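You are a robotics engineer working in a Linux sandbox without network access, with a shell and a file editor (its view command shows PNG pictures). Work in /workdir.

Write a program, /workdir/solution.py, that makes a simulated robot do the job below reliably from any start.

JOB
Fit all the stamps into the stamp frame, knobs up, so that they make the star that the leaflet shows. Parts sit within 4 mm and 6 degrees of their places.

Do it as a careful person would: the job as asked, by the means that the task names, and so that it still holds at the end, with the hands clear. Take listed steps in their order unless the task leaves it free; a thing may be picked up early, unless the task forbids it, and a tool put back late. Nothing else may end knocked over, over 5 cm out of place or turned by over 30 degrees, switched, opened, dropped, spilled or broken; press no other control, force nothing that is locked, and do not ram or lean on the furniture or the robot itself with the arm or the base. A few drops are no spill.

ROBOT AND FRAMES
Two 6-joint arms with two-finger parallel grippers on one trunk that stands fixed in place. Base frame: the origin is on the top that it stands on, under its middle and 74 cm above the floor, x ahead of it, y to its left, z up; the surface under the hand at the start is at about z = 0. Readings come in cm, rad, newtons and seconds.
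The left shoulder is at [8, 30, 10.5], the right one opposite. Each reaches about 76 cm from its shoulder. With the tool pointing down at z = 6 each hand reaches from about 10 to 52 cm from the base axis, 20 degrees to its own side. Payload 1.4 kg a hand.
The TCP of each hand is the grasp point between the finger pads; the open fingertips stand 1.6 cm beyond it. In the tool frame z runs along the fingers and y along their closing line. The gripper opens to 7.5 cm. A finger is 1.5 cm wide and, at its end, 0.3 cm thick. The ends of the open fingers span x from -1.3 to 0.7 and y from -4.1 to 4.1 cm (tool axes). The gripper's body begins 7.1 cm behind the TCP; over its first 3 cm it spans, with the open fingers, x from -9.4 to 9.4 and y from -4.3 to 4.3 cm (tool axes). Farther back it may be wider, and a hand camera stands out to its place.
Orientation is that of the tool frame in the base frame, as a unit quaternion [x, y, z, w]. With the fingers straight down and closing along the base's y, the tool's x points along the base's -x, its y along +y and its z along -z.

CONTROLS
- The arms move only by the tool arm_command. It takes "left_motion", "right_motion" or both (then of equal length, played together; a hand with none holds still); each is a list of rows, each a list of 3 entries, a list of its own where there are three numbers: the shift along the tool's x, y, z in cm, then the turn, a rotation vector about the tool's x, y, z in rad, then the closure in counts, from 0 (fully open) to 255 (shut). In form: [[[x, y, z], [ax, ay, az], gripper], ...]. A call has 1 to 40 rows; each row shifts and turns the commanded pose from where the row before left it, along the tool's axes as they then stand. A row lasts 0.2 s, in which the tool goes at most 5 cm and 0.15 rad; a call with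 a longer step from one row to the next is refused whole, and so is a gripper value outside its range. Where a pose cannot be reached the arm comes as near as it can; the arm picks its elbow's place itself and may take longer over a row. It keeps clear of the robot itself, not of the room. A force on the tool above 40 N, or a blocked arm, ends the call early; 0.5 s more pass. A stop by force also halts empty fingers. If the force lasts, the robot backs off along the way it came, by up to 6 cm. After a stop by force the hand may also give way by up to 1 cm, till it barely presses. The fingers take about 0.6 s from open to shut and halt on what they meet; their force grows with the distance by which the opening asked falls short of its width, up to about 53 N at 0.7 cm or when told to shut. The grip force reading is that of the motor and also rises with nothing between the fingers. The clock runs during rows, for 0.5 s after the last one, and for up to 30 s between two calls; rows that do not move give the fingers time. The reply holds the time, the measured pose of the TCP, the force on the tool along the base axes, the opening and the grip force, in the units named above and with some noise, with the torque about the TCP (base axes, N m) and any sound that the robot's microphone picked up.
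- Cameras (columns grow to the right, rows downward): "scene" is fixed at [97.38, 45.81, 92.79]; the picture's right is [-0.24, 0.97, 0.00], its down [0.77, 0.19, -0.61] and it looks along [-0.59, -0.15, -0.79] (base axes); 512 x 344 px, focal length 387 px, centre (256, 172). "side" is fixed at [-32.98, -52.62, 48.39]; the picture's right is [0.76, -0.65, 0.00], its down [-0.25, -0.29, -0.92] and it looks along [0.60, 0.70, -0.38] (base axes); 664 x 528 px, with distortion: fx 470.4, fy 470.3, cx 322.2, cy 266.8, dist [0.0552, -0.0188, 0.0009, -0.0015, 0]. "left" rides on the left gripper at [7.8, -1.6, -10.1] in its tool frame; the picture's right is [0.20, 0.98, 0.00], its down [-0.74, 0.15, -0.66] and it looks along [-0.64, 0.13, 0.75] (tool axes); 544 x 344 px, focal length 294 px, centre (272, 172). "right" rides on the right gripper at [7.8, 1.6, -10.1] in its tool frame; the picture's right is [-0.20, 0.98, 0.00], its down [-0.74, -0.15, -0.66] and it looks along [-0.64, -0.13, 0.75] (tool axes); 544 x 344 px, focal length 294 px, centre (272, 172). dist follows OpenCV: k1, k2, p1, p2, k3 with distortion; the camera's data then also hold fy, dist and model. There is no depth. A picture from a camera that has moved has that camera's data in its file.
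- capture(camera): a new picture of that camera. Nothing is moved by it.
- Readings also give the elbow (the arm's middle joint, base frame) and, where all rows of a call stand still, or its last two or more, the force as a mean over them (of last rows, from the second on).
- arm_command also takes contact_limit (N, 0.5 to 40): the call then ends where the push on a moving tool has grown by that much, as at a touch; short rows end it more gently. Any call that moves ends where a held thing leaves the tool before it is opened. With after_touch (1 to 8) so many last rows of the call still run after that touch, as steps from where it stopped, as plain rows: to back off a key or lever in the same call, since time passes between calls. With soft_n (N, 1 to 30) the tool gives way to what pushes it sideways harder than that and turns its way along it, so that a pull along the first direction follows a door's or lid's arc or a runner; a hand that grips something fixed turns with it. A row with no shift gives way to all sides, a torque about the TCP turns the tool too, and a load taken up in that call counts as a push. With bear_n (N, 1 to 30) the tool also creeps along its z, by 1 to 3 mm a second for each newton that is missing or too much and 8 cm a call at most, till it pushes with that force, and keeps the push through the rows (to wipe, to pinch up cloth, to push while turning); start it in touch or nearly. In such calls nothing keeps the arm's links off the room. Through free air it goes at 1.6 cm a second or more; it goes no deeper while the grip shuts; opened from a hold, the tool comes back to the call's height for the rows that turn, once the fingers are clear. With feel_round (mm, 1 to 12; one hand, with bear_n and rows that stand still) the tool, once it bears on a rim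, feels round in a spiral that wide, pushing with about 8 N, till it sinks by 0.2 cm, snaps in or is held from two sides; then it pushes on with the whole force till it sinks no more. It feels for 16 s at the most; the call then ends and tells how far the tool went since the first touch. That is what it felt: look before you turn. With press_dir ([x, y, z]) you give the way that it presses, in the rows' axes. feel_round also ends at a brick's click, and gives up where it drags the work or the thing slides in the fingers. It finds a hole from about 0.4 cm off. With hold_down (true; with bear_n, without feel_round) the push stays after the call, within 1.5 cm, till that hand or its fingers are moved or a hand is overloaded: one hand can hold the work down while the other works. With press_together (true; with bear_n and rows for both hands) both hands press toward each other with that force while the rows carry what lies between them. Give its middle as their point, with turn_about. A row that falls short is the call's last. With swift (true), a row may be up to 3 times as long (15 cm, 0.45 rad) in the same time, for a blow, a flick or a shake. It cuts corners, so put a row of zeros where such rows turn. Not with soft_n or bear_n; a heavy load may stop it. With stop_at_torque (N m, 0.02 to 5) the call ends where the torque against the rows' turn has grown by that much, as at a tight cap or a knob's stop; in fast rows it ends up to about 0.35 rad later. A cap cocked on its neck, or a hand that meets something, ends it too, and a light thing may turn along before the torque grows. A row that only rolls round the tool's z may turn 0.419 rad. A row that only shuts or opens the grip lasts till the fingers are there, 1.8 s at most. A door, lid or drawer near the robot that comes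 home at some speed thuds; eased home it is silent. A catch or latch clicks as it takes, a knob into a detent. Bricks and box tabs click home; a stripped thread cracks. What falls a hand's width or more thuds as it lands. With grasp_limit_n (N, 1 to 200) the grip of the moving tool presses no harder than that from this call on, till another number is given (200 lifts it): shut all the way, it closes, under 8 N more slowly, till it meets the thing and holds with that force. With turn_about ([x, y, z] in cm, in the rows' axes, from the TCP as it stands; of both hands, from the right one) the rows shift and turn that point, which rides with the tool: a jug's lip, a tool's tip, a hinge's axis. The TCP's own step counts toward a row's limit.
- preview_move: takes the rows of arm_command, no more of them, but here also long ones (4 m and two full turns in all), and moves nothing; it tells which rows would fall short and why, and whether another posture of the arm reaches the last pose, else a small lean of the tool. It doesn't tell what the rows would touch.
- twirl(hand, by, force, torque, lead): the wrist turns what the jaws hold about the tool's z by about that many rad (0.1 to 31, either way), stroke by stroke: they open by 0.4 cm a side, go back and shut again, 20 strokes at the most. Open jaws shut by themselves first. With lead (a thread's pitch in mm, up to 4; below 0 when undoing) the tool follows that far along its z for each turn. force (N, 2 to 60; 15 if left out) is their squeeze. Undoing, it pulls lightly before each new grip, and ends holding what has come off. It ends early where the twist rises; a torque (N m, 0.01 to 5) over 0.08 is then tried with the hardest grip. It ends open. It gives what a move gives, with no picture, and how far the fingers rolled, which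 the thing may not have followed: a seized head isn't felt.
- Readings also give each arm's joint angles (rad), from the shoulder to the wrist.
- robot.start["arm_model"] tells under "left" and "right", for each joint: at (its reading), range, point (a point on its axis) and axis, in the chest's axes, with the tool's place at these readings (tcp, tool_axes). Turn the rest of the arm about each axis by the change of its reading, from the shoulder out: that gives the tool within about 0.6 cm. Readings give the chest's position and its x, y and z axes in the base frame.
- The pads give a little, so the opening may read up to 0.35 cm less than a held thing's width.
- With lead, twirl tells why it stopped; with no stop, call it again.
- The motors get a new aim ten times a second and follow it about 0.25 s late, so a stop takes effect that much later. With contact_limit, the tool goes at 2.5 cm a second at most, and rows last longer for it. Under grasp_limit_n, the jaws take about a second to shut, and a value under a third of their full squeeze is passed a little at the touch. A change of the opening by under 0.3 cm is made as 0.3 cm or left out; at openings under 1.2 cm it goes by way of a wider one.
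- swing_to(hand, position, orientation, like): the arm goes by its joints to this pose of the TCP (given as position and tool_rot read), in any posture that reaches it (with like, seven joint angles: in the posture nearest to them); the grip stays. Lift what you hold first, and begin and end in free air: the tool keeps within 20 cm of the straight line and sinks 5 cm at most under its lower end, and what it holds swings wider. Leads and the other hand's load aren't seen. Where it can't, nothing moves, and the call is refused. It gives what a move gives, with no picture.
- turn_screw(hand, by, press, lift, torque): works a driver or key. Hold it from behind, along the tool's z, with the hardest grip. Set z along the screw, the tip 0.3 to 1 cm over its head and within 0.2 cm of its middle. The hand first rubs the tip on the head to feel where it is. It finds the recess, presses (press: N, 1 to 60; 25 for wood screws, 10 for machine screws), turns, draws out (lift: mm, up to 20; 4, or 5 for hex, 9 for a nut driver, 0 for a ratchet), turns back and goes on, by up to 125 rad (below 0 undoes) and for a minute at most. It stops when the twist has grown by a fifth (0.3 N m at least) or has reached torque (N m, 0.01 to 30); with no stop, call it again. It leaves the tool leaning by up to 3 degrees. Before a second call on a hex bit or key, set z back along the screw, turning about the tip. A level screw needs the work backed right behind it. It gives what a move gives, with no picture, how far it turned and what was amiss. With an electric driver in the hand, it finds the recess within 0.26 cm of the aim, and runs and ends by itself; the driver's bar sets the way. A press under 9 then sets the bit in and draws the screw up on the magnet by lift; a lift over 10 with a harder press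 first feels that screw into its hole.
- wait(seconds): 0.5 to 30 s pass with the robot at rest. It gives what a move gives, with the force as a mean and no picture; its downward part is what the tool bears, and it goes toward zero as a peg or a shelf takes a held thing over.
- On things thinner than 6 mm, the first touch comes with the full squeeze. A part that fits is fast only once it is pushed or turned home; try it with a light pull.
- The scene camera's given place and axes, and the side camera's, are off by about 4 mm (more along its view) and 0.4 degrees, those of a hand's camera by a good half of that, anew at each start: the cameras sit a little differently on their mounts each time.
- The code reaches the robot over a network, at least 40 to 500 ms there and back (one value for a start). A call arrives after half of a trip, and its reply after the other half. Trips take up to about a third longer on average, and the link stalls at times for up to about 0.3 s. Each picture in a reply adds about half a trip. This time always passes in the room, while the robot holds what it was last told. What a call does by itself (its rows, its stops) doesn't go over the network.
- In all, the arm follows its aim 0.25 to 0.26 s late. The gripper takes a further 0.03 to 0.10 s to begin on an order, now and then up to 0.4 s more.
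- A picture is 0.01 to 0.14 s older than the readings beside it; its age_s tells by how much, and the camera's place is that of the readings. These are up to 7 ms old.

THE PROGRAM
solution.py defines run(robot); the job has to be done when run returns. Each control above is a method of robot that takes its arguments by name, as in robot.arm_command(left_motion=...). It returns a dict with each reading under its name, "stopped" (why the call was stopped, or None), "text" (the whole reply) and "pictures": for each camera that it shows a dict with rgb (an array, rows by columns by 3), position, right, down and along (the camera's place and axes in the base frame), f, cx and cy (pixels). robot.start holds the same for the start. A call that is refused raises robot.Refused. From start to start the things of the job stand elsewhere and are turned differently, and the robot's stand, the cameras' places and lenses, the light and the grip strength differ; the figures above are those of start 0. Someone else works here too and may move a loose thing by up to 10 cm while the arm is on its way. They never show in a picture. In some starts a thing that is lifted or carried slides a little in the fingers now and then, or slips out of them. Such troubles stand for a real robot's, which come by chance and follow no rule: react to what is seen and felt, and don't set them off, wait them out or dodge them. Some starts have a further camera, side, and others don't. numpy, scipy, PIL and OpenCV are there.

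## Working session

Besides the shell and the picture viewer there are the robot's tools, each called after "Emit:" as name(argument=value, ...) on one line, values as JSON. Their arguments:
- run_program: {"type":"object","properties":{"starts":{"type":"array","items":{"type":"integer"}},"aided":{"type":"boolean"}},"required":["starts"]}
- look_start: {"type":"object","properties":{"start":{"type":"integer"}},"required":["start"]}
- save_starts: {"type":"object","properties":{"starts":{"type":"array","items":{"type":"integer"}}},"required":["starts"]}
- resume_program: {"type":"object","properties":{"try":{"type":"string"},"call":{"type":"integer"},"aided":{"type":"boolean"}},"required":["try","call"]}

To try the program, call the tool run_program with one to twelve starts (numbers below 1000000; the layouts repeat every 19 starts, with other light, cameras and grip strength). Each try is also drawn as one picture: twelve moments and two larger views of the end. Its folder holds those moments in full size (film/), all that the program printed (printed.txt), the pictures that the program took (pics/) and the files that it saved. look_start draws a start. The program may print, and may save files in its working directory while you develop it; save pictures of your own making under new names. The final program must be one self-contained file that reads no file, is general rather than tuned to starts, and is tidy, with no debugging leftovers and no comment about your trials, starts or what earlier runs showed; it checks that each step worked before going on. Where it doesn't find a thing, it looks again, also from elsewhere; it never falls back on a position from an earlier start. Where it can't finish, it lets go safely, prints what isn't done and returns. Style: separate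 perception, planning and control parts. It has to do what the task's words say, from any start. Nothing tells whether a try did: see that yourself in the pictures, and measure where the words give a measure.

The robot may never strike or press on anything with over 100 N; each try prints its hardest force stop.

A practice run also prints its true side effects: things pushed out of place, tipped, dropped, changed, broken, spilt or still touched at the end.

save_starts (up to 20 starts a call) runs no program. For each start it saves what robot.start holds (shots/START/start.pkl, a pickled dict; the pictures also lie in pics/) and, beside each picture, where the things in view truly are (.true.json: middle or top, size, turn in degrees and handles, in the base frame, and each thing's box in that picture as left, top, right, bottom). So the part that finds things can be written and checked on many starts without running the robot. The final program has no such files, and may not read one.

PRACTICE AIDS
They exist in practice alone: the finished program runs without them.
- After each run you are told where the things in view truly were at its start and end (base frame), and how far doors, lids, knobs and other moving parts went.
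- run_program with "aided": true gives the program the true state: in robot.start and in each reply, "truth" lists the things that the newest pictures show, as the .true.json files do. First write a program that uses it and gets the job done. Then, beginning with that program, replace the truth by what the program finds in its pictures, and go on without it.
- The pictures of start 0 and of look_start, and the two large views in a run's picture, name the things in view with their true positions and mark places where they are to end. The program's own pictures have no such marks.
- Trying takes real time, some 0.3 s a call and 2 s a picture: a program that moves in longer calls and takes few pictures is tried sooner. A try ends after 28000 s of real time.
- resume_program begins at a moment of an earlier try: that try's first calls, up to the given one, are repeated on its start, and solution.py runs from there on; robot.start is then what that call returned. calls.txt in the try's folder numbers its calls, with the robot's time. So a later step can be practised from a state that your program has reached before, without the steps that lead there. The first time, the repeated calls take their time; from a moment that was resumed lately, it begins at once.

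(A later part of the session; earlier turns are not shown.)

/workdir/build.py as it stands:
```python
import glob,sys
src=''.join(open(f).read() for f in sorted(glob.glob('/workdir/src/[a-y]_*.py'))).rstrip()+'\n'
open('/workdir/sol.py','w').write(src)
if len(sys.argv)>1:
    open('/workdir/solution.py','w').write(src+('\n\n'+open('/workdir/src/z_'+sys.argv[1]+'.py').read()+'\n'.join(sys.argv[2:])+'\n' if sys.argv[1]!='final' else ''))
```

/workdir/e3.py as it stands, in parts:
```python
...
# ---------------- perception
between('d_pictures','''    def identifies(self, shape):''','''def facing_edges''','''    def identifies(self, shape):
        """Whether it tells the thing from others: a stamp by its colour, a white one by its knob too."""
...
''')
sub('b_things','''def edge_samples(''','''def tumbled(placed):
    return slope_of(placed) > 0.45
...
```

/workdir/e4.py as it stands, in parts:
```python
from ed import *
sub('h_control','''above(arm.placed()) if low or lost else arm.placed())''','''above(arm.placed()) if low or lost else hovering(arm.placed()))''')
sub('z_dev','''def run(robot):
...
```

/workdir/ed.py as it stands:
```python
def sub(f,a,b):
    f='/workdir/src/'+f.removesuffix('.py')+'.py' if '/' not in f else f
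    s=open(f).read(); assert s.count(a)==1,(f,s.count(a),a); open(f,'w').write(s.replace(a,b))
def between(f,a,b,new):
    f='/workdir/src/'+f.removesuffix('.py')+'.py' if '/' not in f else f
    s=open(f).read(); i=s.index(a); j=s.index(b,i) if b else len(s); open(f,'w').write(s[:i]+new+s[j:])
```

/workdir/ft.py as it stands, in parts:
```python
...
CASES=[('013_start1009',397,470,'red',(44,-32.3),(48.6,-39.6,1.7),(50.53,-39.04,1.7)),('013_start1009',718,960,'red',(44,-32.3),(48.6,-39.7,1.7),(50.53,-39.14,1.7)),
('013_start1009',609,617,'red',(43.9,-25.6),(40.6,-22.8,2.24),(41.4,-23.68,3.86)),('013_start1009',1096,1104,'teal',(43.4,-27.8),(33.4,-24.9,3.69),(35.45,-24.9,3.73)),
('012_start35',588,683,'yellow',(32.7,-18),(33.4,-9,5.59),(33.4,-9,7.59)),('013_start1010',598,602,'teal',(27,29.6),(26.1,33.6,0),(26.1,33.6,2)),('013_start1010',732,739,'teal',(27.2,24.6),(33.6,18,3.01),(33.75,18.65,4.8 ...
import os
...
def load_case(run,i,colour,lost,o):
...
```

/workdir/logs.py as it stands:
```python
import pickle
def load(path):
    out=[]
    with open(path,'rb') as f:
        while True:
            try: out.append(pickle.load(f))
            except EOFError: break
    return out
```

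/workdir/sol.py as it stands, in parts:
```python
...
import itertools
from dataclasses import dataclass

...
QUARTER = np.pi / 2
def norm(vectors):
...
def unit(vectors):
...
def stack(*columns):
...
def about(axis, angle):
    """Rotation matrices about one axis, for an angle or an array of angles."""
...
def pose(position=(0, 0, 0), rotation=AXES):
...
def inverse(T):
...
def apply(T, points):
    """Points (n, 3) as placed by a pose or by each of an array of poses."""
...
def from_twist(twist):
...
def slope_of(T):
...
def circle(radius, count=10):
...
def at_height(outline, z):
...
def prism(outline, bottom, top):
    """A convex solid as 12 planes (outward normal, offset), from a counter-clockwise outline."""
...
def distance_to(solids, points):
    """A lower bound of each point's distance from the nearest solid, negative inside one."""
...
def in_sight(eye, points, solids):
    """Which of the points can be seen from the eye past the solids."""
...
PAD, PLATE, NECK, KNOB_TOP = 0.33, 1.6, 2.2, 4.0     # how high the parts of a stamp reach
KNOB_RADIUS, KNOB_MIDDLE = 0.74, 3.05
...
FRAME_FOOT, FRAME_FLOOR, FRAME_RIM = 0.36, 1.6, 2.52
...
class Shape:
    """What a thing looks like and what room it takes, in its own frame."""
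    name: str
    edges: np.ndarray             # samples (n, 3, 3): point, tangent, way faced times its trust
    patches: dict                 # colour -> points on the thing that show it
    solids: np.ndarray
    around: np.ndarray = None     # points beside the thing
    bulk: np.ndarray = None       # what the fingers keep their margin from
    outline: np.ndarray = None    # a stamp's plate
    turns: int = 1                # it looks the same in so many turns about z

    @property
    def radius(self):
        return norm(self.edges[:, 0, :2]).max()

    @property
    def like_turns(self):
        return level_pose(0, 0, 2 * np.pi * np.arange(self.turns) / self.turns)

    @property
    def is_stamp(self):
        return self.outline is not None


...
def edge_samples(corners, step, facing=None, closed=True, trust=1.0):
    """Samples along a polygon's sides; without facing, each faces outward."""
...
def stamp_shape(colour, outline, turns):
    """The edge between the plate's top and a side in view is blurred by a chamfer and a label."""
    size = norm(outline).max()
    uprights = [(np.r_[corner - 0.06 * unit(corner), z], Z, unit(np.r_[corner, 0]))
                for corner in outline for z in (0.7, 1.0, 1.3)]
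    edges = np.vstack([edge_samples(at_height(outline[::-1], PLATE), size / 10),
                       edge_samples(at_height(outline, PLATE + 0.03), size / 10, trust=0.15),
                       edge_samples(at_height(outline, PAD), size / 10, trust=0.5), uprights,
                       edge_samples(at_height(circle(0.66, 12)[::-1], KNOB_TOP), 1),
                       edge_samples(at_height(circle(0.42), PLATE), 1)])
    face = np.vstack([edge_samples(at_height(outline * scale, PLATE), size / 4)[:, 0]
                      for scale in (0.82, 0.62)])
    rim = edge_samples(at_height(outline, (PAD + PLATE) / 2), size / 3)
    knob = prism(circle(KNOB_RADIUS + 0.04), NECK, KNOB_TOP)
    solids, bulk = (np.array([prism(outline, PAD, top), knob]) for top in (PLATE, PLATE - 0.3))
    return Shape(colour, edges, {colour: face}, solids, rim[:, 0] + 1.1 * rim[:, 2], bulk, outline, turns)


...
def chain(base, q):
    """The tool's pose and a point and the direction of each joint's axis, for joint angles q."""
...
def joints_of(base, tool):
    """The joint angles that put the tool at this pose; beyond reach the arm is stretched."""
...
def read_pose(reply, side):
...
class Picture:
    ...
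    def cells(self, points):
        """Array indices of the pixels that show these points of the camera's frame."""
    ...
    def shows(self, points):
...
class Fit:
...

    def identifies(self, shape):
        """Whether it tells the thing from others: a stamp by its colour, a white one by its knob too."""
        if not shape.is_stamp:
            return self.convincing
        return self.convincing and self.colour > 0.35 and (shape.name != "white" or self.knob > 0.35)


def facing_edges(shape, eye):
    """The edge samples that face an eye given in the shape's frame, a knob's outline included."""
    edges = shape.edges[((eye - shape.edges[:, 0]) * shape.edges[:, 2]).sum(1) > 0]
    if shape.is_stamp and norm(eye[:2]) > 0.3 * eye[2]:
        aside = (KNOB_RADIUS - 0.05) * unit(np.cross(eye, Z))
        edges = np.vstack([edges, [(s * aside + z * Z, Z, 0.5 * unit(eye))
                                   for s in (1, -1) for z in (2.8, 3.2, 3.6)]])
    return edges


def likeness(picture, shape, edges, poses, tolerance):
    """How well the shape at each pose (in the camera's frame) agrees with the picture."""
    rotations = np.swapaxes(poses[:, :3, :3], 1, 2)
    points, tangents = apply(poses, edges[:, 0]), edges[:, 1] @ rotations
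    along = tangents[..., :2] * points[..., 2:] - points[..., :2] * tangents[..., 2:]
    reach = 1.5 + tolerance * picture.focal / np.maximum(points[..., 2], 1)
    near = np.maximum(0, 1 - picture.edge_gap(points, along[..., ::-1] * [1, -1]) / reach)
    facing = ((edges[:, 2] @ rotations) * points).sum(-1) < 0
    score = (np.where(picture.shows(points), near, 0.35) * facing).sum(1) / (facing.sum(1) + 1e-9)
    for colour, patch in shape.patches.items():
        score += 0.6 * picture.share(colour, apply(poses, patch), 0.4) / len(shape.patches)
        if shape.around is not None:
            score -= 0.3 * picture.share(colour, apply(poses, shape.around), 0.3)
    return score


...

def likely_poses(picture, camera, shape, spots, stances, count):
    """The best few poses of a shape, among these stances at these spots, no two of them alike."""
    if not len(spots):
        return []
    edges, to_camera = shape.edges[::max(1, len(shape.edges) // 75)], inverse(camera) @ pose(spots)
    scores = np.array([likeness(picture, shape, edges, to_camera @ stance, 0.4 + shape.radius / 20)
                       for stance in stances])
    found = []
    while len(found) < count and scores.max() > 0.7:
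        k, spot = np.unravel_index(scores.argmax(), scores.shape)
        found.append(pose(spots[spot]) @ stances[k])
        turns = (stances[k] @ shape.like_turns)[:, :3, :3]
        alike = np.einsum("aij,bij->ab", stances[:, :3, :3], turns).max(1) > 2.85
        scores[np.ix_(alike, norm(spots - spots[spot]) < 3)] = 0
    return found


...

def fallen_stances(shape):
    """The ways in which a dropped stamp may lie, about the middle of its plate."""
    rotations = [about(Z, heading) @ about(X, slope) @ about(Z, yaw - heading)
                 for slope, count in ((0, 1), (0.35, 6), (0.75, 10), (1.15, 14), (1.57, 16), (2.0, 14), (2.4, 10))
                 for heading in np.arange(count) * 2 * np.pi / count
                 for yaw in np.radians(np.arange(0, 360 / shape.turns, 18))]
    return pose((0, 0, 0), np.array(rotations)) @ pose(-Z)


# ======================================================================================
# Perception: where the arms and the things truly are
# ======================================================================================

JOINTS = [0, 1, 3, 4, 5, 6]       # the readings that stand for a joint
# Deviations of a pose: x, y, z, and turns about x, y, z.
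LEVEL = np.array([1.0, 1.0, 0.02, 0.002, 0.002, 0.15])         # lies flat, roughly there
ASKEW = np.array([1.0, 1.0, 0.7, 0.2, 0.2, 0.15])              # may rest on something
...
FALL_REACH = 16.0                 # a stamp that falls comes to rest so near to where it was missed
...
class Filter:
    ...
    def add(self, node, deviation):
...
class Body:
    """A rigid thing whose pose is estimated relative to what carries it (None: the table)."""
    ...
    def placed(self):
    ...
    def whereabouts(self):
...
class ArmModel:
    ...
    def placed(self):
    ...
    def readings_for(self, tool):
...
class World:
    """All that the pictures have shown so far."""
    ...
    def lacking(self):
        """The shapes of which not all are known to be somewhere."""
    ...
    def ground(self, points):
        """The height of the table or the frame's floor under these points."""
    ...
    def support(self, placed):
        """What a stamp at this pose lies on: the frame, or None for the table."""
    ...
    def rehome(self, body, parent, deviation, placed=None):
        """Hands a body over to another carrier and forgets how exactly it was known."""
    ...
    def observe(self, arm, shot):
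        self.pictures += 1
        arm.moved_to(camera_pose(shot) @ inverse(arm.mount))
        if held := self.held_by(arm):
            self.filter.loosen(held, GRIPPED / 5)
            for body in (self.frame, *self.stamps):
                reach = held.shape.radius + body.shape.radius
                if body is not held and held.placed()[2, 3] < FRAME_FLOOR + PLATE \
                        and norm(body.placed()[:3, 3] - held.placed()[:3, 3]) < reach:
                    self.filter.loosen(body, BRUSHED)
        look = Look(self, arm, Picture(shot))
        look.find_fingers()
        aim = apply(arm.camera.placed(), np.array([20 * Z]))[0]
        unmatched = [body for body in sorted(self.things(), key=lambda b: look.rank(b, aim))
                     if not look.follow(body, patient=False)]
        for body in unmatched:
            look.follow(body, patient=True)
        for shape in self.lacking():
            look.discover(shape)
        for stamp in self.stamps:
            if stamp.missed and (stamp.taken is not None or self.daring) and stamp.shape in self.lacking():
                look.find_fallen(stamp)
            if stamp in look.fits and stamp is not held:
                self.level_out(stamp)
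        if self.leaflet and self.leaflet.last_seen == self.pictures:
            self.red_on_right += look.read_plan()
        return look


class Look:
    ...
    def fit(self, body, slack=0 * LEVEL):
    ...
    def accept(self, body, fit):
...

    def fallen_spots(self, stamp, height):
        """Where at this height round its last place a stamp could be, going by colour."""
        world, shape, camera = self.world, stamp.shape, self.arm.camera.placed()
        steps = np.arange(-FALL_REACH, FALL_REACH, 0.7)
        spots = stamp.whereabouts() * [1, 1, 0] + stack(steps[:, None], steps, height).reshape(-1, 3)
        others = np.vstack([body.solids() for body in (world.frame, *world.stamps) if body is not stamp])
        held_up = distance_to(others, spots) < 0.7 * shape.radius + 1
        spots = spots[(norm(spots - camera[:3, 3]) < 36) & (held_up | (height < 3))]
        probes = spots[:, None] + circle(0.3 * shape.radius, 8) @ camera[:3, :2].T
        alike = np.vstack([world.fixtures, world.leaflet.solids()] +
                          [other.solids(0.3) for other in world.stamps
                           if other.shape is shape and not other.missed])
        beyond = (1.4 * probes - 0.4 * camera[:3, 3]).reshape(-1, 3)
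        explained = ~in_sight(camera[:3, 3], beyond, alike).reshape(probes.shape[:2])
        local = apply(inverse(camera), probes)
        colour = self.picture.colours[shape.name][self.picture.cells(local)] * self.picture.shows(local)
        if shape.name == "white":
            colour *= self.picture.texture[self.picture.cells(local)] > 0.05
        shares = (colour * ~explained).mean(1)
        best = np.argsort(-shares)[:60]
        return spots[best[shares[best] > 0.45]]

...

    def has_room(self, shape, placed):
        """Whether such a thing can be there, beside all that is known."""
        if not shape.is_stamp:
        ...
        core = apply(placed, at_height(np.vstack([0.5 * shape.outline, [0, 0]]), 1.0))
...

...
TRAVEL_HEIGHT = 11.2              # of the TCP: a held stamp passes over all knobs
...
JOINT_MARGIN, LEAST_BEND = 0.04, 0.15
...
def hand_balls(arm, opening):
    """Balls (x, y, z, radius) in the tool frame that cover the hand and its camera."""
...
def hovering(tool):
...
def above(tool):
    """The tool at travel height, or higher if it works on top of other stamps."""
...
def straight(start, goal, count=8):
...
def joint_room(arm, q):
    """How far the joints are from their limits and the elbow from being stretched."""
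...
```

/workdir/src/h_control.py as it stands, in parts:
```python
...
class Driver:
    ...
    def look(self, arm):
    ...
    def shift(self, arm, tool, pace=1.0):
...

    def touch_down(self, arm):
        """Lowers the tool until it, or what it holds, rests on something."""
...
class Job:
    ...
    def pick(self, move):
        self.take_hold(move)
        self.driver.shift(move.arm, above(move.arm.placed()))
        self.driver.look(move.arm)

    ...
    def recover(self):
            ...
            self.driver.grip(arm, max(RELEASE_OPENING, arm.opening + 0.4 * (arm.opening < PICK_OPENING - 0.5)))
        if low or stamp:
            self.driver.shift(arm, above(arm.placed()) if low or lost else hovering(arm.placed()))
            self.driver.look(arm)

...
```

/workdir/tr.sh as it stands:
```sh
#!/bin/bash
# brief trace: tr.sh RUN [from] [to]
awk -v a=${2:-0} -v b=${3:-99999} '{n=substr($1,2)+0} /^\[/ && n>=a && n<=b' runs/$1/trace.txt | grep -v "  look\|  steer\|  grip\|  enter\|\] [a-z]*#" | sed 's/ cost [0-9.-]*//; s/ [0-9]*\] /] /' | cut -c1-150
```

View /workdir/v/a.png

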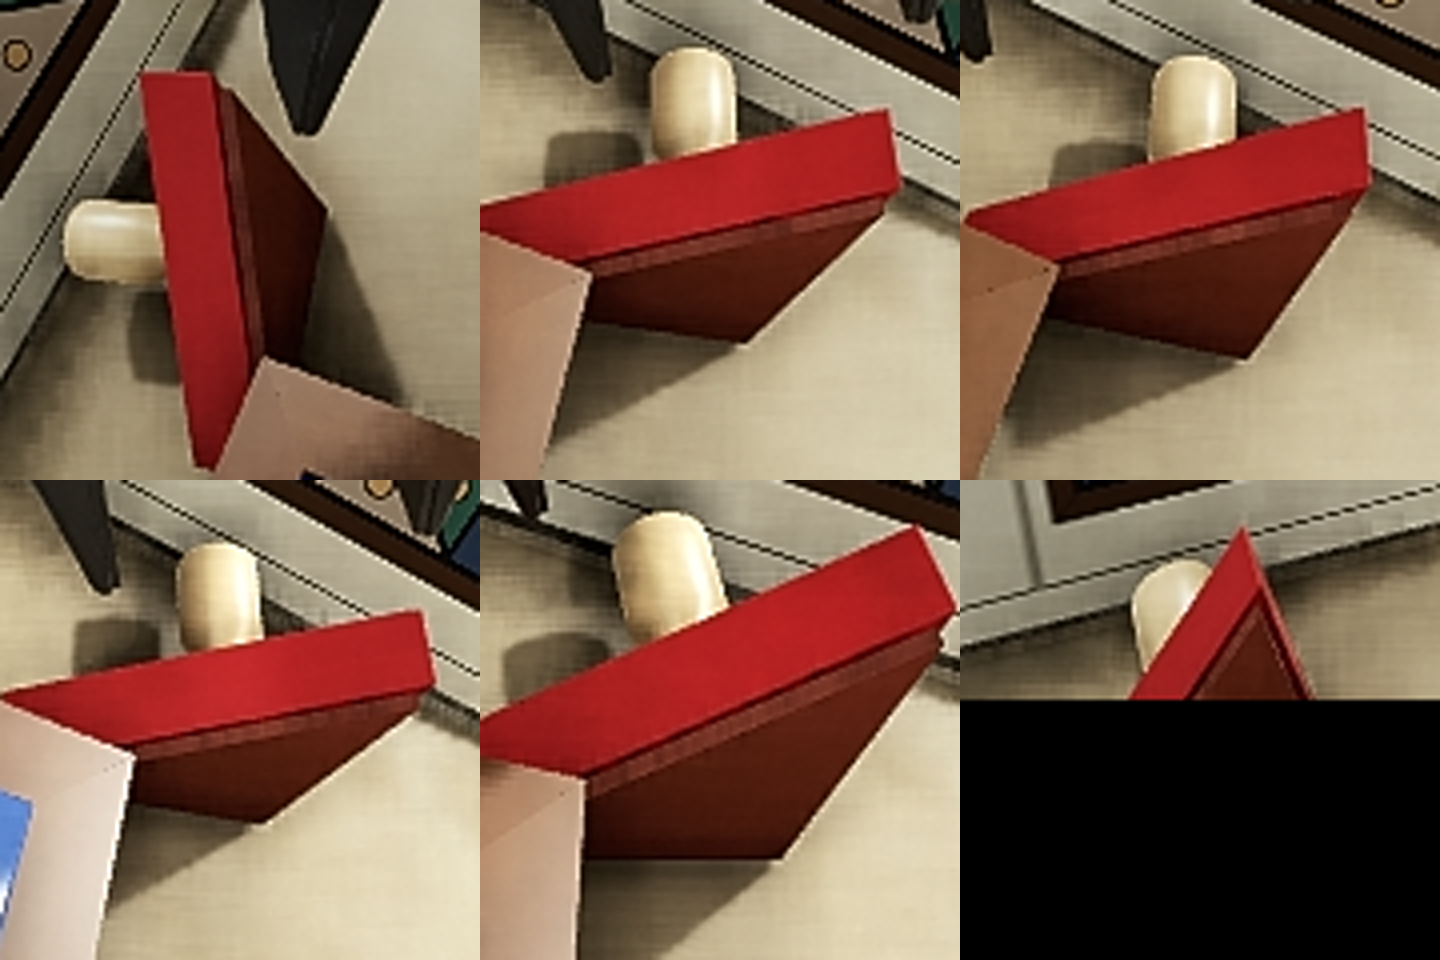

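```bash
cd /workdir; export OMP_NUM_THREADS=1; cat > e5.py <<'EOF'
from ed import *
sub('a_geometry','from dataclasses import dataclass','from dataclasses import dataclass, replace')
sub('b_things','''    turns: int = 1                # it looks the same in so many turns about z
''','''    turns: int = 1                # it looks the same in so many turns about z
    underside: np.ndarray = None  # a stamp's edges as they are seen from below
''')
between('b_things','''    edges = np.vstack([edge_samples(at_height(outline[::-1], PLATE), size / 10),''','''    face = np.vstack(''','''    foot = edge_samples(at_height(outline, PAD), size / 10, trust=0.5)
    edges = np.vstack([edge_samples(at_height(outline[::-1], PLATE), size / 10),
                       edge_samples(at_height(outline, PLATE + 0.03), size / 10, trust=0.15), foot, uprights,
                       edge_samples(at_height(circle(0.66, 12)[::-1], KNOB_TOP), 1),
                       edge_samples(at_height(circle(0.42), PLATE), 1)])
    underside = np.vstack([edge_samples(at_height(outline, PLATE), size / 10), foot, uprights,
                           edge_samples(at_height(outline * (1 - 0.25 / size), 0), size / 10, -Z),
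                           edge_samples(at_height(circle(0.62, 12), KNOB_TOP - 0.05), 1)])
''')
sub('b_things','''    return Shape(colour, edges, {colour: face}, solids, rim[:, 0] + 1.1 * rim[:, 2], bulk, outline, turns)
''','''    around = rim[:, 0] + 1.1 * rim[:, 2]
    return Shape(colour, edges, {colour: face}, solids, around, bulk, outline, turns, underside)
''')
sub('d_pictures','''    edges = shape.edges[((eye - shape.edges[:, 0]) * shape.edges[:, 2]).sum(1) > 0]
''','''    edges = shape.underside if shape.is_stamp and eye[2] < PLATE / 2 else shape.edges
    edges = edges[((eye - edges[:, 0]) * edges[:, 2]).sum(1) > 0]
''')
sub('d_pictures','''    if shape.is_stamp and norm(eye[:2]) > 0.3 * eye[2]:''','''    if shape.is_stamp and norm(eye[:2]) > 0.3 * abs(eye[2]):''')
sub('d_pictures','''def likeness(picture, shape, edges, poses, tolerance):''','''def as_seen(shape, eye):
    """A stamp's shape with only what an eye in its frame sees of it, the knob given more weight."""
    edges, solids = facing_edges(shape, eye), shape.solids - [0, 0, 0, 0.09]
    edges = edges[(edges[:, 0, 2] > NECK) | (np.arange(len(edges)) % 2 == 0)]
    sides = [shape.outline + share * (np.roll(shape.outline, 1, 0) - shape.outline) for share in (0.2, 0.5, 0.8)]
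    points = np.vstack([shape.patches[shape.name], at_height(np.vstack(sides), 1.0)])
    shown = in_sight(eye, np.vstack([edges[:, 0], points]), solids)
    points = points[shown[len(edges):]]
    return replace(shape, edges=edges[shown[:len(edges)]], around=None,
                   patches={shape.name: points} if len(points) else {})


def likeness(picture, shape, edges, poses, tolerance):''')
between('d_pictures','''def likely_poses(''','''    found = []
''','''def likely_poses(picture, camera, shape, spots, stances, count, bunched=False):
    """The best few poses of a shape, among these stances at these spots, no two of them alike.

    At bunched spots a stance looks alike, so that what it hides of itself can be left out."""
    if not len(spots):
        return []
    to_camera, scores = inverse(camera) @ pose(spots), []
    for stance in stances:
        seen = as_seen(shape, (camera[:3, 3] - spots.mean(0) - stance[:3, 3]) @ stance[:3, :3]) if bunched else shape
        edges = seen.edges[::max(1, len(seen.edges) // 75)]
        scores.append(likeness(picture, seen, edges, to_camera @ stance, 0.4 + shape.radius / 20))
    scores = np.array(scores)
''')
between('d_pictures','''def fallen_stances(shape):''',None,'''def fallen_stances(shape):
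    """The ways in which a dropped stamp may lie on a level ground: leaning, on a side, or on its knob."""
    rotations = [about(Z, heading) @ about(X, slope) @ about(Z, yaw - heading)
                 for slope, count in ((0, 1), (0.35, 6), (0.75, 10), (1.15, 14))
                 for heading in np.arange(count) * 2 * np.pi / count
                 for yaw in np.radians(np.arange(0, 360 / shape.turns, 18))]
    for outward, inradius in zip(shape.solids[0, :3, :3], shape.solids[0, :3 // shape.turns or 1, 3]):
        knob_down = np.arctan2(inradius - KNOB_RADIUS, KNOB_TOP - PLATE)
        rotations += [about(Z, heading) @ about(np.cross(Z, outward), QUARTER + more)
                      for more in (0, knob_down) for heading in np.radians(np.arange(0, 360, 10))]
    stances = pose((0, 0, 0), np.array(rotations)) @ pose(-Z)
    return pose(-apply(stances, shape.edges[:, 0])[..., 2].min(1)[:, None] * Z) @ stances


''')
between('e_world','''    def fallen_spots(self, stamp, height):''','''    def has_room(''','''    def fallen_spots(self, stamp):
        """Bunches of spots on which a missed stamp could lie, round where its colour shows."""
        world, shape, camera = self.world, stamp.shape, self.arm.camera.placed()
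        eye, steps = camera[:3, 3], np.arange(-FALL_REACH, FALL_REACH, 0.7)
        spots = stamp.whereabouts() * [1, 1, 0] + stack(steps[:, None], steps, 3).reshape(-1, 3)
        spots = spots[norm(spots - eye) < 36]
        probes = spots[:, None] + circle(0.3 * shape.radius, 8) @ camera[:3, :2].T
        alike = np.vstack([world.fixtures, world.leaflet.solids()] +
                          [other.solids(0.3) for other in world.stamps
                           if other.shape is shape and not other.missed])
        explained = ~in_sight(eye, (1.4 * probes - 0.4 * eye).reshape(-1, 3), alike).reshape(probes.shape[:2])
        local = apply(inverse(camera), probes)
        colour = self.picture.colours[shape.name][self.picture.cells(local)] * self.picture.shows(local)
        if shape.name == "white":
            colour *= self.picture.texture[self.picture.cells(local)] > 0.05
        shares = (colour * ~explained).mean(1)
        grid = np.linspace(-1, 1, 7) * (1 + 0.3 * shape.radius)
        grid = stack(grid[:, None], grid, 0).reshape(-1, 3)
        for _ in range(3):
            if shares.max(initial=0) < 0.3:
                return
            near = norm(spots - spots[shares.argmax()]) < 1.3 * shape.radius
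            middle = np.average(spots[near], 0, shares[near] ** 2)
            grounds = FRAME_FLOOR + np.array([0, PLATE, KNOB_TOP]) if world.ground(middle[None]) else [0]
            yield np.vstack([eye + (middle - eye) * (eye[2] - z - 1.6) / (eye[2] - middle[2]) - 1.6 * Z + grid
                             for z in grounds])
            shares[near] = 0

    def find_fallen(self, stamp):
        """Searches round a missed stamp's last place for it, however it may lie."""
        world, shape, finds = self.world, stamp.shape, []
        for spots in self.fallen_spots(stamp):
            for guess in likely_poses(self.picture, self.arm.camera.placed(), shape, spots,
                                      fallen_stances(shape), 10, bunched=True):
                body = Body(shape, None, guess)
                for slack in (ASKEW / 1.5, ASKEW / 3):
                    if fit := self.fit(body, slack):
                        body.pose = body.pose @ from_twist(fit.twist)
                if fit and fit.identifies(shape) and fit.matched > 0.72 and fit.knob > 0.45 \\
                        and fit.seen > 0.5 and self.could_lie(stamp, body.pose):
                    finds.append(((fit.matched + 0.3 * fit.knob) * fit.seen ** 0.2, body.pose))
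        if finds:
            found = max(finds, key=lambda find: find[0])[1]
            world.rehome(stamp, world.support(found), ASKEW, found)
            stamp.sightings = 0
            if fit := self.fit(stamp):
                self.accept(stamp, fit)

    def could_lie(self, stamp, placed):
        """Whether a stamp at this pose rests on something, and is not sunk into it."""
        points = apply(placed, stamp.shape.edges[:, 0])
        lowest = (points[:, 2] - self.world.ground(points)).min()
        return lowest > -0.7 and min(lowest, distance_to(self.world.solids(but=stamp), points).min()) < 1 \\
            and self.has_room(stamp.shape, placed)

''')
EOF
python e5.py; python build.py; sed -i 's/(33.75,18.65,4.89)/(33.6,18.0,3.01)+np.array([0,0,2])/' ft.py; sed -i 's/ang<15/(ang<15 or ci==6 and ang<25)/' ft.py;  (timeout 560 python ft.py 0/2 > o1.txt 2>&1 &); time timeout 560 python ft.py 1/2 > o2.txt 2>&1; sleep 10; cat o1.txt o2.txt | sed 's/ -//g'
```

```text
0 red 442:none(v0.5,d27) 446:ok(0.2,2|m90k87s74) 451:ok(0.3,2|m95k93s80) 458:ok(0.3,2|m95k94s81) 462:ok(0.4,2|m79k75s79) 466:WRONG(2.7,79|m73k40s70)
1 red 720:none(v1.0,d30) 724:ok(0.3,2|m85k93s76) 728:ok(0.2,1|m88k87s81) 737:ok(0.2,2|m87k90s82) 741:ok(0.3,2|m91k93s82) 745:ok(0.3,2|m93k90s81) 753:ok(0.2,2|m91k89s81) 758:ok(0.3,2|m78k93s73) 762:ok(0.4,1|m85k71s74) 782:ok(0.8,2|m76k61s74) 854:WRONG(1.6,87|m74k65s96) 858:ok(1.3,5|m89k61s95) 862:none(v0.5,d29) 912:ok(0.5,2|m86k93s78) 932:none(v0.5,d24) 958:ok(0.3,2|m89k92s78)
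2 red 612:WRONG(1.4,25|m78k48s93) 616:ok(0.1,1|m81k90s88)
3 teal 1099:WRONG(4.2,54|m72k54s95) 1103:ok(0.4,1|m86k87s94)
4 yellow 594:ok(0.1,0|m100k95s90) 598:ok(0.1,0|m99k96s58) 615:ok(0.2,0|m100k96s85) 652:none(v1.0,d33) 669:ok(0.1,0|m99k96s69)
5 teal 601:ok(0.2,2|m89k94s93)
6 teal 735:ok(0.1,20|m93k96s94) 739:ok(0.2,20|m97k96s94)
0 red 398:WRONG(1.0,27|m34k5s85) 402:WRONG(1.4,43|m87k53s55) 418:ok(0.3,1|m77k83s54) 444:ok(0.3,1|m94k69s80) 449:ok(0.2,2|m92k94s84) 453:ok(0.3,2|m92k87s78) 460:ok(0.4,2|m90k92s81) 468:ok(0.4,2|m73k93s74)
1 red 722:ok(0.5,2|m84k81s77) 726:ok(0.4,1|m92k87s80) 735:ok(0.3,1|m94k93s82) 739:ok(0.2,2|m79k80s79) 743:ok(0.4,2|m83k91s78) 747:ok(0.3,2|m88k93s78) 756:ok(0.1,2|m90k95s87) 764:ok(0.1,2|m92k90s79) 852:ok(1.1,1|m58k15s86) 856:ok(0.5,1|m73k74s100) 860:ok(0.5,1|m74k74s100) 906:ok(0.4,2|m78k50s75) 934:WRONG(1.7,35|m81k50s88) 956:ok(0.2,2|m89k89s80)
2 red 610:ok(0.3,1|m91k76s94) 614:ok(0.2,1|m90k95s85)
3 teal 1097:ok(0.5,0|m99k93s89) 1101:ok(0.3,1|m87k95s98)
4 yellow 588:ok(0.0,0|m98k96s92) 592:ok(0.1,0|m87k96s100) 596:ok(0.2,0|m96k88s80) 625:ok(0.1,0|m99k96s62) 667:ok(0.2,0|m99k96s84) 679:ok(0.2,0|m98k88s92)
5 teal 599:ok(0.3,1|m91k62s71)
6 teal 733:ok(0.0,20|m90k76s86) 737:ok(0.1,20|m95k96s94)
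real	1m11.066s
user	1m9.925s
sys	0m0.494s
```

```bash
cd /workdir; export OMP_NUM_THREADS=1; python txt.py 013_start1009 396 965 | cut -c1-700; grep -n "fell short" runs/012_start31/trace.txt; cat txt.py
```

```text
396 arm_command right 2 t: 525.2
     [43.61, -32.42, 14.87] [-0.05  0.57  0.98  1.53  1.57 -0.12] elbow [22.31, -30.8, 32.7] F [-9.6, -0.6, -4.7] other [15.76, 59.72, 28.89]
965 arm_command right 16 t: 1367.6
     [13.36, -8.72, 10.59] [ 1.21 -0.86  2.6   0.54  1.51 -0.08] elbow [-0.42, -46.78, 27.79] F [1.2, 2.8, 2.5] other [15.62, 59.39, 29.06]
292:[513 815s 1047] SETBACK the arm fell short
import sys; from logs import load; import numpy as np
np.set_printoptions(precision=2,suppress=True,linewidth=200)
L=load(f'runs/{sys.argv[1]}/log.pkl')
for i in map(int,sys.argv[2:]):
    n,kw,r,dt,_=L[i]; k=[k for k in kw if 'motion' in k]; s=k[0].split('_')[0] if k else kw.get('camera')
    print(i,n,s,len(kw[k[0]]) if k else '',r['text'].split('\n')[0][:420]); print('    ',r[s+'_position'],np.array(r[s+'_joint angles'])[[0,1,3,4,5,6]],'elbow',r[s+'_elbow'],'F',r[s+'_wrist_force'],'other',r[{'left':'right','right':'left'}[s]+'_position'])
```

```bash
cd /workdir; export OMP_NUM_THREADS=1; cat > t37.py <<'EOF'
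from logs import load; import numpy as np
for run,ids in (('013_start1009',(396,965)),('012_start31',(513,))):
    L=load(f'runs/{run}/log.pkl')
    for i in ids:
        r=L[i][2]; print(i,[l[:330] for l in r['text'].split('\n') if 'reach' in l or 'meet' in l or 'short' in l], {k:np.round(r[k],2).tolist() for k in r if k.endswith('joint angles') or k.endswith('position')})
print(np.array(L[0][2]['arm_model']['left']['range']))
EOF
python t37.py; ./tr.sh 012_start31 490 530
```

```text
396 ['right hand out of reach, approached as far as the arm can: row 2 (row 2: joint 4 at its end (1 is at the shoulder); short by 1.3 cm and 0.0 rad)'] {'left_position': [15.76, 59.72, 28.89], 'left_joint angles': [-1.26, -0.3, 0.0, 1.59, 1.0, 1.55, -0.04], 'right_position': [43.61, -32.42, 14.87], 'right_joint angles': [-0.05, 0.57, 0.0, 0.98, 1.53, 1.57, -0.12], 'chest position': [0.0, -0.01, 10.51]}
965 ["right hand out of reach, approached as far as the arm can: row 15 (row 15: the arm would meet the robot's body; short by 0.8 cm and 0.035 rad)"] {'left_position': [15.62, 59.39, 29.06], 'left_joint angles': [-1.26, -0.31, 0.0, 1.6, 1.0, 1.55, -0.04], 'right_position': [13.36, -8.72, 10.59], 'right_joint angles': [1.21, -0.86, 0.0, 2.6, 0.54, 1.51, -0.08], 'chest position': [0.0, -0.01, 10.51]}
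513 ["right hand out of reach, approached as far as the arm can: row 3 (row 3: the arm would meet the robot's body; short by 0.8 cm and 0.0 rad)"] {'left_position': [17.27, 58.05, 27.13], 'left_joint angles': [-1.15, -0.27, 0.0, 1.59, 1.08, 1.65, -0.02], 'right_position': [16.3, -17.64, 3.72], 'right_joint angles': [0.88, -0.31, 0.0, 2.43, 0.92, 1.61, 0.12], 'chest position': [-0.02, -0.01, 10.51]}
[[-2.58309  3.01942]
 [-1.53589  2.05949]
 [ 0.       0.     ]
 [ 0.03491  3.05433]
 [-1.53589  1.53589]
 [ 0.03491  3.10669]
 [-2.05949  2.05949]]
[508 806s] PLACED teal off [ 0.07 -0.01] 0.9 of 13
[508 806s] PICK right teal#138(15.2,-16.3,0.00,-122/0.0) tilt 10 -> [-3.39  6.77]
[513 815s] SETBACK the arm fell short
[516 818s] PICK right teal#114(49.0,-43.3,-0.00,11/0.0) tilt 20 -> [ 3.39 -6.77]
[524 832s] PUT right teal#114(48.8,-43.4,6.95,12/1.2) tilt 20 -> [ 3.39 -6.77]
```

```bash
cd /workdir; export OMP_NUM_THREADS=1; cat > t38.py <<'EOF'
from sol import *; from logs import load; import glob
np.set_printoptions(precision=2,suppress=True,linewidth=200)
rows=[]
for f in sorted(glob.glob('runs/01[0-3]*/log.pkl')):
    L=load(f); w=World(L[0][2])
    for i,(n,kw,r,dt,_) in enumerate(L):
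        if n!='arm_command': continue
        s=[k for k in kw if 'motion' in k][0].split('_')[0]; arm=w.arms[s]; T=read_pose(r,s); q=joints_of(arm.base,T)
        cam=(T@arm.mount)[:3,3]; _,pts,ax=chain(arm.base,q); sh=pts[1]
        H=hand_balls(arm,3); hp=apply(T,H[:,:3]); ua=np.linspace(pts[1],pts[2],15)
        d_base=(distance_to(prism(circle(4.2)+arm.base[:2],0,14)[None],hp)-H[:,3]).min(); d_ua=(norm(hp[:,None]-ua).min(1)-H[:,3]).min()-4.2
        d_tr=(distance_to(w.fixtures[:2],hp)-H[:,3]).min()
        rows.append((min(d_base,d_ua),f.split('/')[1],i,'BAD' if 'would meet' in r['text'] else '',round(d_base,1),round(d_ua,1),round(d_tr,1),round(norm(cam-sh),1),round(norm((cam-arm.base)[:2]),1),round(cam[2],1),q))
    del L
rows.sort(key=lambda r:r[0]); seen=set()
for r in rows[:400]:
    k=(r[1],r[2]//12)
    if k not in seen or r[3]: seen.add(k); print(*r[1:])
    if len(seen)>24: break
print([r[1:] for r in rows if r[3]])
EOF
timeout 550 python t38.py
```

```text
012_start31 514  1.8 0.6 11.5 6.7 8.1 12.8 [-0.88 -0.31  2.43  0.92  1.53 -0.12]
012_start31 513 BAD 1.9 0.6 11.5 6.7 8.1 12.8 [-0.88 -0.31  2.43  0.92  1.53 -0.12]
011_start26 150  1.5 0.7 27.8 6.9 7.4 14.1 [-0.33 -0.45  2.45  1.03  1.47 -0.57]
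012_start33 24  6.3 0.7 24.5 13.1 3.8 23.5 [-1.07 -0.41  2.13  1.46  1.56 -0.07]
010_start7 168  1.6 0.7 27.9 7.0 7.5 14.0 [-0.35 -0.46  2.45  1.03  1.47 -0.57]
010_start7 166  1.5 0.8 27.7 7.1 7.4 14.4 [-0.32 -0.45  2.43  1.04  1.47 -0.55]
012_start28 479  1.7 0.8 17.2 6.9 7.7 13.6 [ 0.43 -0.45  2.44  1.01  1.39 -0.59]
012_start28 483  1.7 0.8 17.1 6.9 7.8 13.7 [ 0.44 -0.45  2.43  1.01  1.39 -0.59]
012_start35 716  6.4 0.8 24.6 12.9 3.8 23.3 [ 0.87 -0.43  2.12  1.44  1.57  0.14]
011_start26 230  1.4 0.9 17.2 7.2 7.3 14.3 [ 0.08 -0.52  2.48  1.05  1.61  0.35]
013_start1009 927  6.1 0.9 8.3 13.3 4.0 23.6 [-1.06 -0.41  2.13  1.47  1.58  0.04]
011_start26 157  1.7 0.9 28.1 7.2 7.6 14.2 [-0.34 -0.44  2.44  1.04  1.48 -0.58]
011_start26 227  1.4 0.9 17.1 7.2 7.3 14.2 [ 0.08 -0.53  2.48  1.06  1.62  0.36]
011_start36 505  2.5 1.0 8.1 7.1 8.7 12.7 [ 0.98 -0.29  2.41  0.9   1.51 -0.37]
010_start7 239  1.6 1.0 17.2 7.4 7.5 14.3 [ 0.08 -0.51  2.47  1.06  1.62  0.37]
013_start1009 775  6.5 1.0 25.8 13.2 4.4 23.5 [ 0.98 -0.4   2.12  1.45  1.55  0.22]
012_start31 376  2.6 1.1 27.6 7.2 8.8 12.8 [-0.42 -0.25  2.39  0.9   1.55 -0.24]
012_start28 32  6.5 1.1 25.4 12.7 4.1 23.0 [-0.97 -0.44  2.13  1.42  1.52 -0.22]
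010_start7 30  6.5 1.1 23.6 13.2 4.3 23.5 [-0.95 -0.42  2.13  1.45  1.57  0.03]
010_start2 602  2.7 1.1 30.0 7.2 8.9 12.4 [ 0.97 -0.26  2.4   0.88  1.63  0.34]
013_start1009 1043  2.6 1.1 30.0 7.2 8.9 12.5 [ 0.97 -0.27  2.4   0.89  1.62  0.34]
012_start37 9  7.0 1.1 22.4 13.0 4.6 23.2 [ 0.   -0.39  2.12  1.43  1.59  0.17]
011_start24 30  6.9 1.2 24.8 13.3 4.5 23.6 [-0.83 -0.39  2.11  1.44  1.57 -0.11]
012_start37 37  7.2 1.3 23.8 13.1 4.8 23.2 [ 0.66 -0.38  2.12  1.43  1.58  0.06]
010_start0 455  1.3 1.6 9.1 7.7 7.5 15.7 [ 0.99 -0.72  2.38  0.88  1.59  0.03]
012_start32 538  3.0 1.3 30.5 7.4 9.2 12.1 [ 1.21 -0.27  2.4   0.84  1.59  0.2 ]
[('012_start31', 513, 'BAD', np.float64(1.9), np.float64(0.6), np.float64(11.5), np.float64(6.7), np.float64(8.1), np.float64(12.8), array([-0.88, -0.31,  2.43,  0.92,  1.53, -0.12])), ('013_start1009', 965, 'BAD', np.float64(3.6), np.float64(1.8), np.float64(5.4), np.float64(7.9), np.float64(9.8), np.float64(11.2), array([-1.21, -0.86,  2.6 ,  0.54,  1.64,  0.08])), ('010_start0', 75, 'BAD', np.float64(31.7), np.float64(12.7), np.float64(18.9), np.float64(36.8), np.float64(37.6), np.float64(19.6), array([ 1.02,  0.82,  0.68,  1.4 ,  1.5 , -0.48])), ('010_start0', 76, 'BAD', np.float64(31.7), np.float64(12.8), np.float64(18.9), np.float64(36.8), np.float64(37.6), np.float64(19.6), array([ 1.02,  0.82,  0.69,  1.39,  1.5 , -0.48])), ('010_start7', 359, 'BAD', np.float64(21.9), np.float64(13.5), np.float64(4.2), np.float64(27.8), np.float64(28.0), np.float64(20.2), array([1.37, 0.43, 1.34, 1.24, 1.57, 0.02])), ('010_start0', 515, 'BAD', np.float64(26.3), np.float64(14.4), np.float64(3.7), np.float64(31.7), np.float64(32.4), np.float64(19.6), array([ 1.42,  0.58,  1.11,  1.24,  1.58, -0.03])), ('010_start0', 516, 'BAD', np.float64(26.3), np.float64(14.4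), np.float64(3.7), np.float64(31.7), np.float64(32.4), np.float64(19.6), array([ 1.42,  0.58,  1.11,  1.24,  1.58, -0.03])), ('010_start0', 517, 'BAD', np.float64(26.3), np.float64(14.4), np.float64(3.7), np.float64(31.7), np.float64(32.4), np.float64(19.6), array([ 1.42,  0.58,  1.11,  1.24,  1.58, -0.03])), ('010_start0', 518, 'BAD', np.float64(26.3), np.float64(14.4), np.float64(3.7), np.float64(31.7), np.float64(32.4), np.float64(19.6), array([ 1.42,  0.58,  1.11,  1.24,  1.58, -0.03])), ('010_start0', 520, 'BAD', np.float64(26.3), np.float64(14.5), np.float64(3.7), np.float64(31.7), np.float64(32.4), np.float64(19.6), array([ 1.42,  0.58,  1.11,  1.24,  1.58, -0.03])), ('010_start0', 519, 'BAD', np.float64(26.3), np.float64(14.5), np.float64(3.7), np.float64(31.7), np.float64(32.4), np.float64(19.6), array([ 1.42,  0.58,  1.11,  1.24,  1.58, -0.03])), ('010_start0', 525, 'BAD', np.float64(26.2), np.float64(15.1), np.float64(2.4), np.float64(31.3), np.float64(32.4), np.float64(18.3), array([ 1.42,  0.58,  1.16,  1.2 ,  1.58, -0.04])), ('010_start0', 72, 'BAD', np.float64(26.4), np.float64(16.1), np.float64(12.0), np.float64(31.8), np.float64(32.6), np.float64(19.0), array([1.02, 0.53, 1.18, 1.16, 1.61, 0.08])), ('010_start0', 524, 'BAD', np.float64(26.6), np.float64(18.1), np.float64(2.0), np.float64(30.9), np.float64(32.7), np.float64(13.7), array([ 1.41,  0.57,  1.34,  0.99,  1.58, -0.04])), ('010_start0', 521, 'BAD', np.float64(27.1), np.float64(18.7), np.float64(2.0), np.float64(31.3), np.float64(33.2), np.float64(13.1), array([ 1.42,  0.57,  1.35,  0.95,  1.58, -0.03])), ('010_start0', 88, 'BAD', np.float64(37.9), np.float64(19.4), np.float64(24.2), np.float64(53.3), np.float64(53.7), np.float64(23.4), array([0.84, 0.81, 0.84, 1.37, 1.25, 1.84]))]
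```

```bash
cd /workdir; export OMP_NUM_THREADS=1; cat > e6.py <<'EOF'
from ed import *
between('e_world','''    def find_fallen(self, stamp):''','''    def could_lie(''','''    def find_fallen(self, stamp):
        """Searches round a stamp's last place for it, however it may lie; a better fit replaces a poor one."""
        world, shape, finds = self.world, stamp.shape, []
        least = self.fits[stamp].merit + 0.08 if stamp in self.fits else 0
        missed, stamp.missed = stamp.missed, True
        for spots in self.fallen_spots(stamp):
            for guess in likely_poses(self.picture, self.arm.camera.placed(), shape, spots,
                                      fallen_stances(shape), 10, bunched=True):
                body = Body(shape, None, guess)
                if fit := self.fit(body, ASKEW / 1.5):
                    body.pose = guess @ from_twist(fit.twist)
                    fit = self.fit(body, ASKEW / 3)
                if fit and fit.identifies(shape) and fit.matched > 0.72 and fit.knob > 0.45 and fit.seen > 0.5 \\
                        and fit.merit > least and self.could_lie(shape, body.pose @ from_twist(fit.twist)):
                    finds.append((fit, body.pose))
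        stamp.missed = missed
        if finds:
            fit, found = max(finds, key=lambda find: find[0].merit)
            world.rehome(stamp, world.support(found), ASKEW, found)
            stamp.sightings = 0
            self.accept(stamp, fit)

''')
between('e_world','''    def could_lie(''','''    def has_room(''','''    def could_lie(self, shape, placed):
        """Whether a stamp at this pose rests on something, and is not sunk into it."""
        points = apply(placed, shape.edges[:, 0])
        lowest = (points[:, 2] - self.world.ground(points)).min()
        return lowest > -0.7 and min(lowest, distance_to(self.world.solids(), points).min()) < 1 \\
            and self.has_room(shape, placed)

''')
sub('d_pictures','''    def identifies(self, shape):''','''    @property
    def merit(self):
        """For choosing among the ways in which a stamp may lie: they differ most in the knob."""
        return (self.matched + 0.3 * self.knob) * self.seen ** 0.2

    def identifies(self, shape):''')
sub('e_world','''            if stamp.missed and (stamp.taken is not None or self.daring) and stamp.shape in self.lacking():
                look.find_fallen(stamp)
''','''            if stamp.missed and (stamp.taken is not None or self.daring) and stamp.shape in self.lacking() \\
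                    or stamp is not held and look.poorly_fitted(stamp):
                look.find_fallen(stamp)
''')
sub('e_world','''    def fallen_spots(self, stamp):''','''    def poorly_fitted(self, stamp):
        """Whether a stamp is taken to lie askew, though its fit leaves room for a better one."""
        fit = self.fits.get(stamp)
        return fit and slope_of(stamp.pose) > 0.15 and (fit.matched < 0.8 or fit.knob < 0.6)

    def fallen_spots(self, stamp):''')
sub('h_control','''    def touch_down(self, arm):''','''    def rise(self, arm):
        """Lifts the tool clear of the stamps, as far as the joints allow."""
        way = straight(arm.placed(), above(arm.placed()), 12)
        within = (joint_room(arm, arm.readings_for(way)) > JOINT_MARGIN) | (way[:, 2, 3] < TRAVEL_HEIGHT + 0.1)
        self.shift(arm, way[np.flatnonzero(within).max(initial=0)])

    def touch_down(self, arm):''')
sub('h_control','''        self.driver.shift(move.arm, above(move.arm.placed()))
''','''        self.driver.rise(move.arm)
''')
sub('h_control','''        if low or stamp:
            self.driver.shift(arm, above(arm.placed()) if low or lost else hovering(arm.placed()))
''','''        if low or lost:
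            self.driver.rise(arm)
        if low or stamp:
''')
EOF
python e6.py; python build.py;  (timeout 560 python ft.py 0/2 > o1.txt 2>&1 &); time timeout 560 python ft.py 1/2 > o2.txt 2>&1; sleep 10; cat o1.txt o2.txt | sed 's/ -//g; s/[0-9]*:ok([^)]*)/+/g'; sed -n '/def recover/,/def inspect/p' src/h_control.py
```

```text
0 red 442:none(v0.5,d27) + + + + 466:WRONG(2.8,79|m75k48s70)
1 red 720:none(v1.0,d30) + + + + + + + + + 854:WRONG(1.7,87|m73k56s96) + 862:none(v0.5,d29) + 932:none(v0.5,d24) +
2 red 612:WRONG(1.6,25|m74k45s96) +
3 teal 1099:WRONG(4.5,54|m75k56s91) +
4 yellow + + + 652:none(v1.0,d33) +
5 teal +
6 teal + +
0 red 398:WRONG(1.0,28|m87k59s89) 402:WRONG(1.6,43|m87k55s53) + + + + + +
1 red + + + + + + + + + + + + 934:WRONG(1.5,35|m81k50s88) +
2 red + +
3 teal + +
4 yellow + + + + + +
5 teal +
6 teal + +
    def recover(self):
        """Gets the active hand back up after a setback, and notes a stamp that it has lost."""
        arm = self.active
        stamp, low = self.world.held_by(arm), arm.placed()[2, 3] < TRAVEL_HEIGHT - 1
        lost = stamp and arm.opening < EMPTY_GRIP
        if lost:
            self.world.lose(stamp)
        if low and not self.world.held_by(arm):
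            self.driver.grip(arm, max(RELEASE_OPENING, arm.opening + 0.4 * (arm.opening < PICK_OPENING - 0.5)))
        if low or lost:
            self.driver.rise(arm)
        if low or stamp:
            self.driver.look(arm)

    def inspect(self):
real	1m14.665s
user	1m13.109s
sys	0m0.510s
```

```bash
cd /workdir; export OMP_NUM_THREADS=1; cat > t39.py <<'EOF'
from ft import *
import sol
for ci,i in ((2,612),(3,1099),(0,398),(1,934)):
    run,a,b,colour,lost,o,k=CASES[ci]; o,k=np.array(o),np.array(k); ax=unit(k-o)
    w,look,s,shot=load_case(run,i,colour,lost,o); print('==',i,look.arm.camera.placed()[:3,3])
    for spots in look.fallen_spots(s):
        print('bunch',spots.reshape(-1,49,3).mean(1).round(1).tolist(), 'true',o+ax)
        t=time.time(); G=likely_poses(look.picture,look.arm.camera.placed(),s.shape,spots,fallen_stances(s.shape),30,True); print(round(time.time()-t,1))
        for n,g in enumerate(G):
            ang=np.degrees(np.arccos(np.clip(g[:3,2]@ax,-1,1)))
            if ang<25 or n<2:
                body=Body(s.shape,None,g); f=look.fit(body,ASKEW/1.5)
                if f: body.pose=g@from_twist(f.twist); f=look.fit(body,ASKEW/3)
                if f: P=body.pose@from_twist(f.twist); print(n,round(ang),round(norm(g[:3,3]-o),1),'->',round(np.degrees(np.arccos(np.clip(P[:3,2]@ax,-1,1)))),round(norm(P[:3,3]-o),1),np.round([f.matched,f.knob,f.seen,f.colour,f.surprise],2),f.identifies(s.shape),look.could_lie(s.shape,P))
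EOF
python t39.py
```

```text
== 612 [ 22.87 -28.54  23.8 ]
bunch [[40.3, -23.7, 1.6], [39.0, -24.1, 3.2], [36.9, -24.6, 5.6]] true [ 41.   -23.24   3.05]
1.4
0 39 3.1 -> 28 3.3 [0.69 0.74 1.   0.94 1.61] True True
1 20 3.0 -> 26 3.0 [0.79 0.21 0.96 0.98 0.18] True True
2 20 1.9 -> 25 2.1 [0.64 0.24 0.95 0.96 2.44] True False
7 20 3.0 -> 26 2.5 [0.76 0.12 0.88 0.98 0.46] True False
11 20 3.8 -> 21 2.9 [0.55 0.76 1.   0.98 2.72] False True
12 18 2.7 -> 2 1.0 [0.85 0.74 0.94 0.8  1.04] True True
13 20 7.8 -> 25 7.9 [0.77 0.45 0.95 0.98 0.18] True False
14 8 1.8 -> 18 3.0 [0.56 0.24 1.   0.9  0.87] False True
20 20 1.8 -> 25 1.8 [0.79 0.14 0.87 0.98 0.3 ] True False
23 20 7.0 -> 25 7.0 [0.37 0.05 0.97 0.98 2.64] False False
25 18 0.9 -> 13 0.8 [0.66 0.71 0.92 0.9  0.22] True False
26 20 8.1 -> 25 7.6 [0.51 0.15 0.96 0.94 0.2 ] False False
27 8 2.0 -> 2 0.7 [0.89 0.74 0.95 0.78 0.6 ] True True
28 18 5.8 -> 12 4.6 [0.45 0.43 0.93 0.98 0.59] False False
29 25 0.6 -> 11 0.2 [0.6  0.87 0.95 0.8  2.37] True True
== 1099 [ 11.83 -27.85  23.47]
bunch [[36.2, -24.2, 1.6], [34.3, -24.5, 3.2], [31.4, -24.9, 5.6]] true [ 34.4  -24.9    3.71]
1.4
0 23 1.4 -> 5 0.9 [0.77 0.17 0.84 0.94 1.01] True True
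1 26 1.8 -> 23 2.0 [0.49 0.5  0.88 0.91 1.1 ] False False
4 22 5.4 -> 13 5.5 [0.48 0.17 0.9  0.64 1.69] False False
16 20 4.8 -> 6 3.8 [0.56 0.5  0.89 0.9  0.87] False True
19 22 2.1 -> 32 1.7 [0.26 0.5  0.94 0.5  0.91] False True
25 15 4.6 -> 9 5.7 [0.45 0.17 0.9  0.64 1.25] False False
== 398 [ 30.22 -24.49  23.98]
bunch [[50.3, -39.5, 0.0]] true [ 49.56 -39.32   1.7 ]
0.7
0 32 0.4 -> 28 0.7 [0.81 0.46 0.93 0.69 0.26] True True
1 110 3.4 -> 132 3.2 [0.44 0.05 0.94 0.94 1.78] False True
5 1 0.2 -> 2 0.4 [0.75 0.81 0.72 0.95 0.12] True True
11 24 1.8 -> 16 1.9 [0.53 0.18 0.84 0.95 1.19] False True
13 24 3.6 -> 37 3.8 [0.17 0.27 0.97 0.92 1.23] False True
21 24 1.6 -> 26 1.3 [0.75 0.21 0.99 0.98 0.65] True True
22 24 1.9 -> 6 1.0 [0.7  0.83 0.7  0.86 1.12] True True
== 934 [ 32.85 -35.01  23.88]
bunch [[50.0, -39.5, 0.0]] true [ 49.56 -39.42   1.7 ]
0.7
0 145 2.7 -> 146 2.8 [0.83 0.05 0.72 0.98 0.25] True True
1 1 0.5 -> 2 0.5 [0.82 0.5  0.64 0.88 0.06] True True
4 23 0.5 -> 2 0.1 [0.8  0.5  0.64 0.9  2.07] True True
15 24 1.3 -> 34 1.5 [0.79 0.5  0.86 0.98 0.3 ] True True
```

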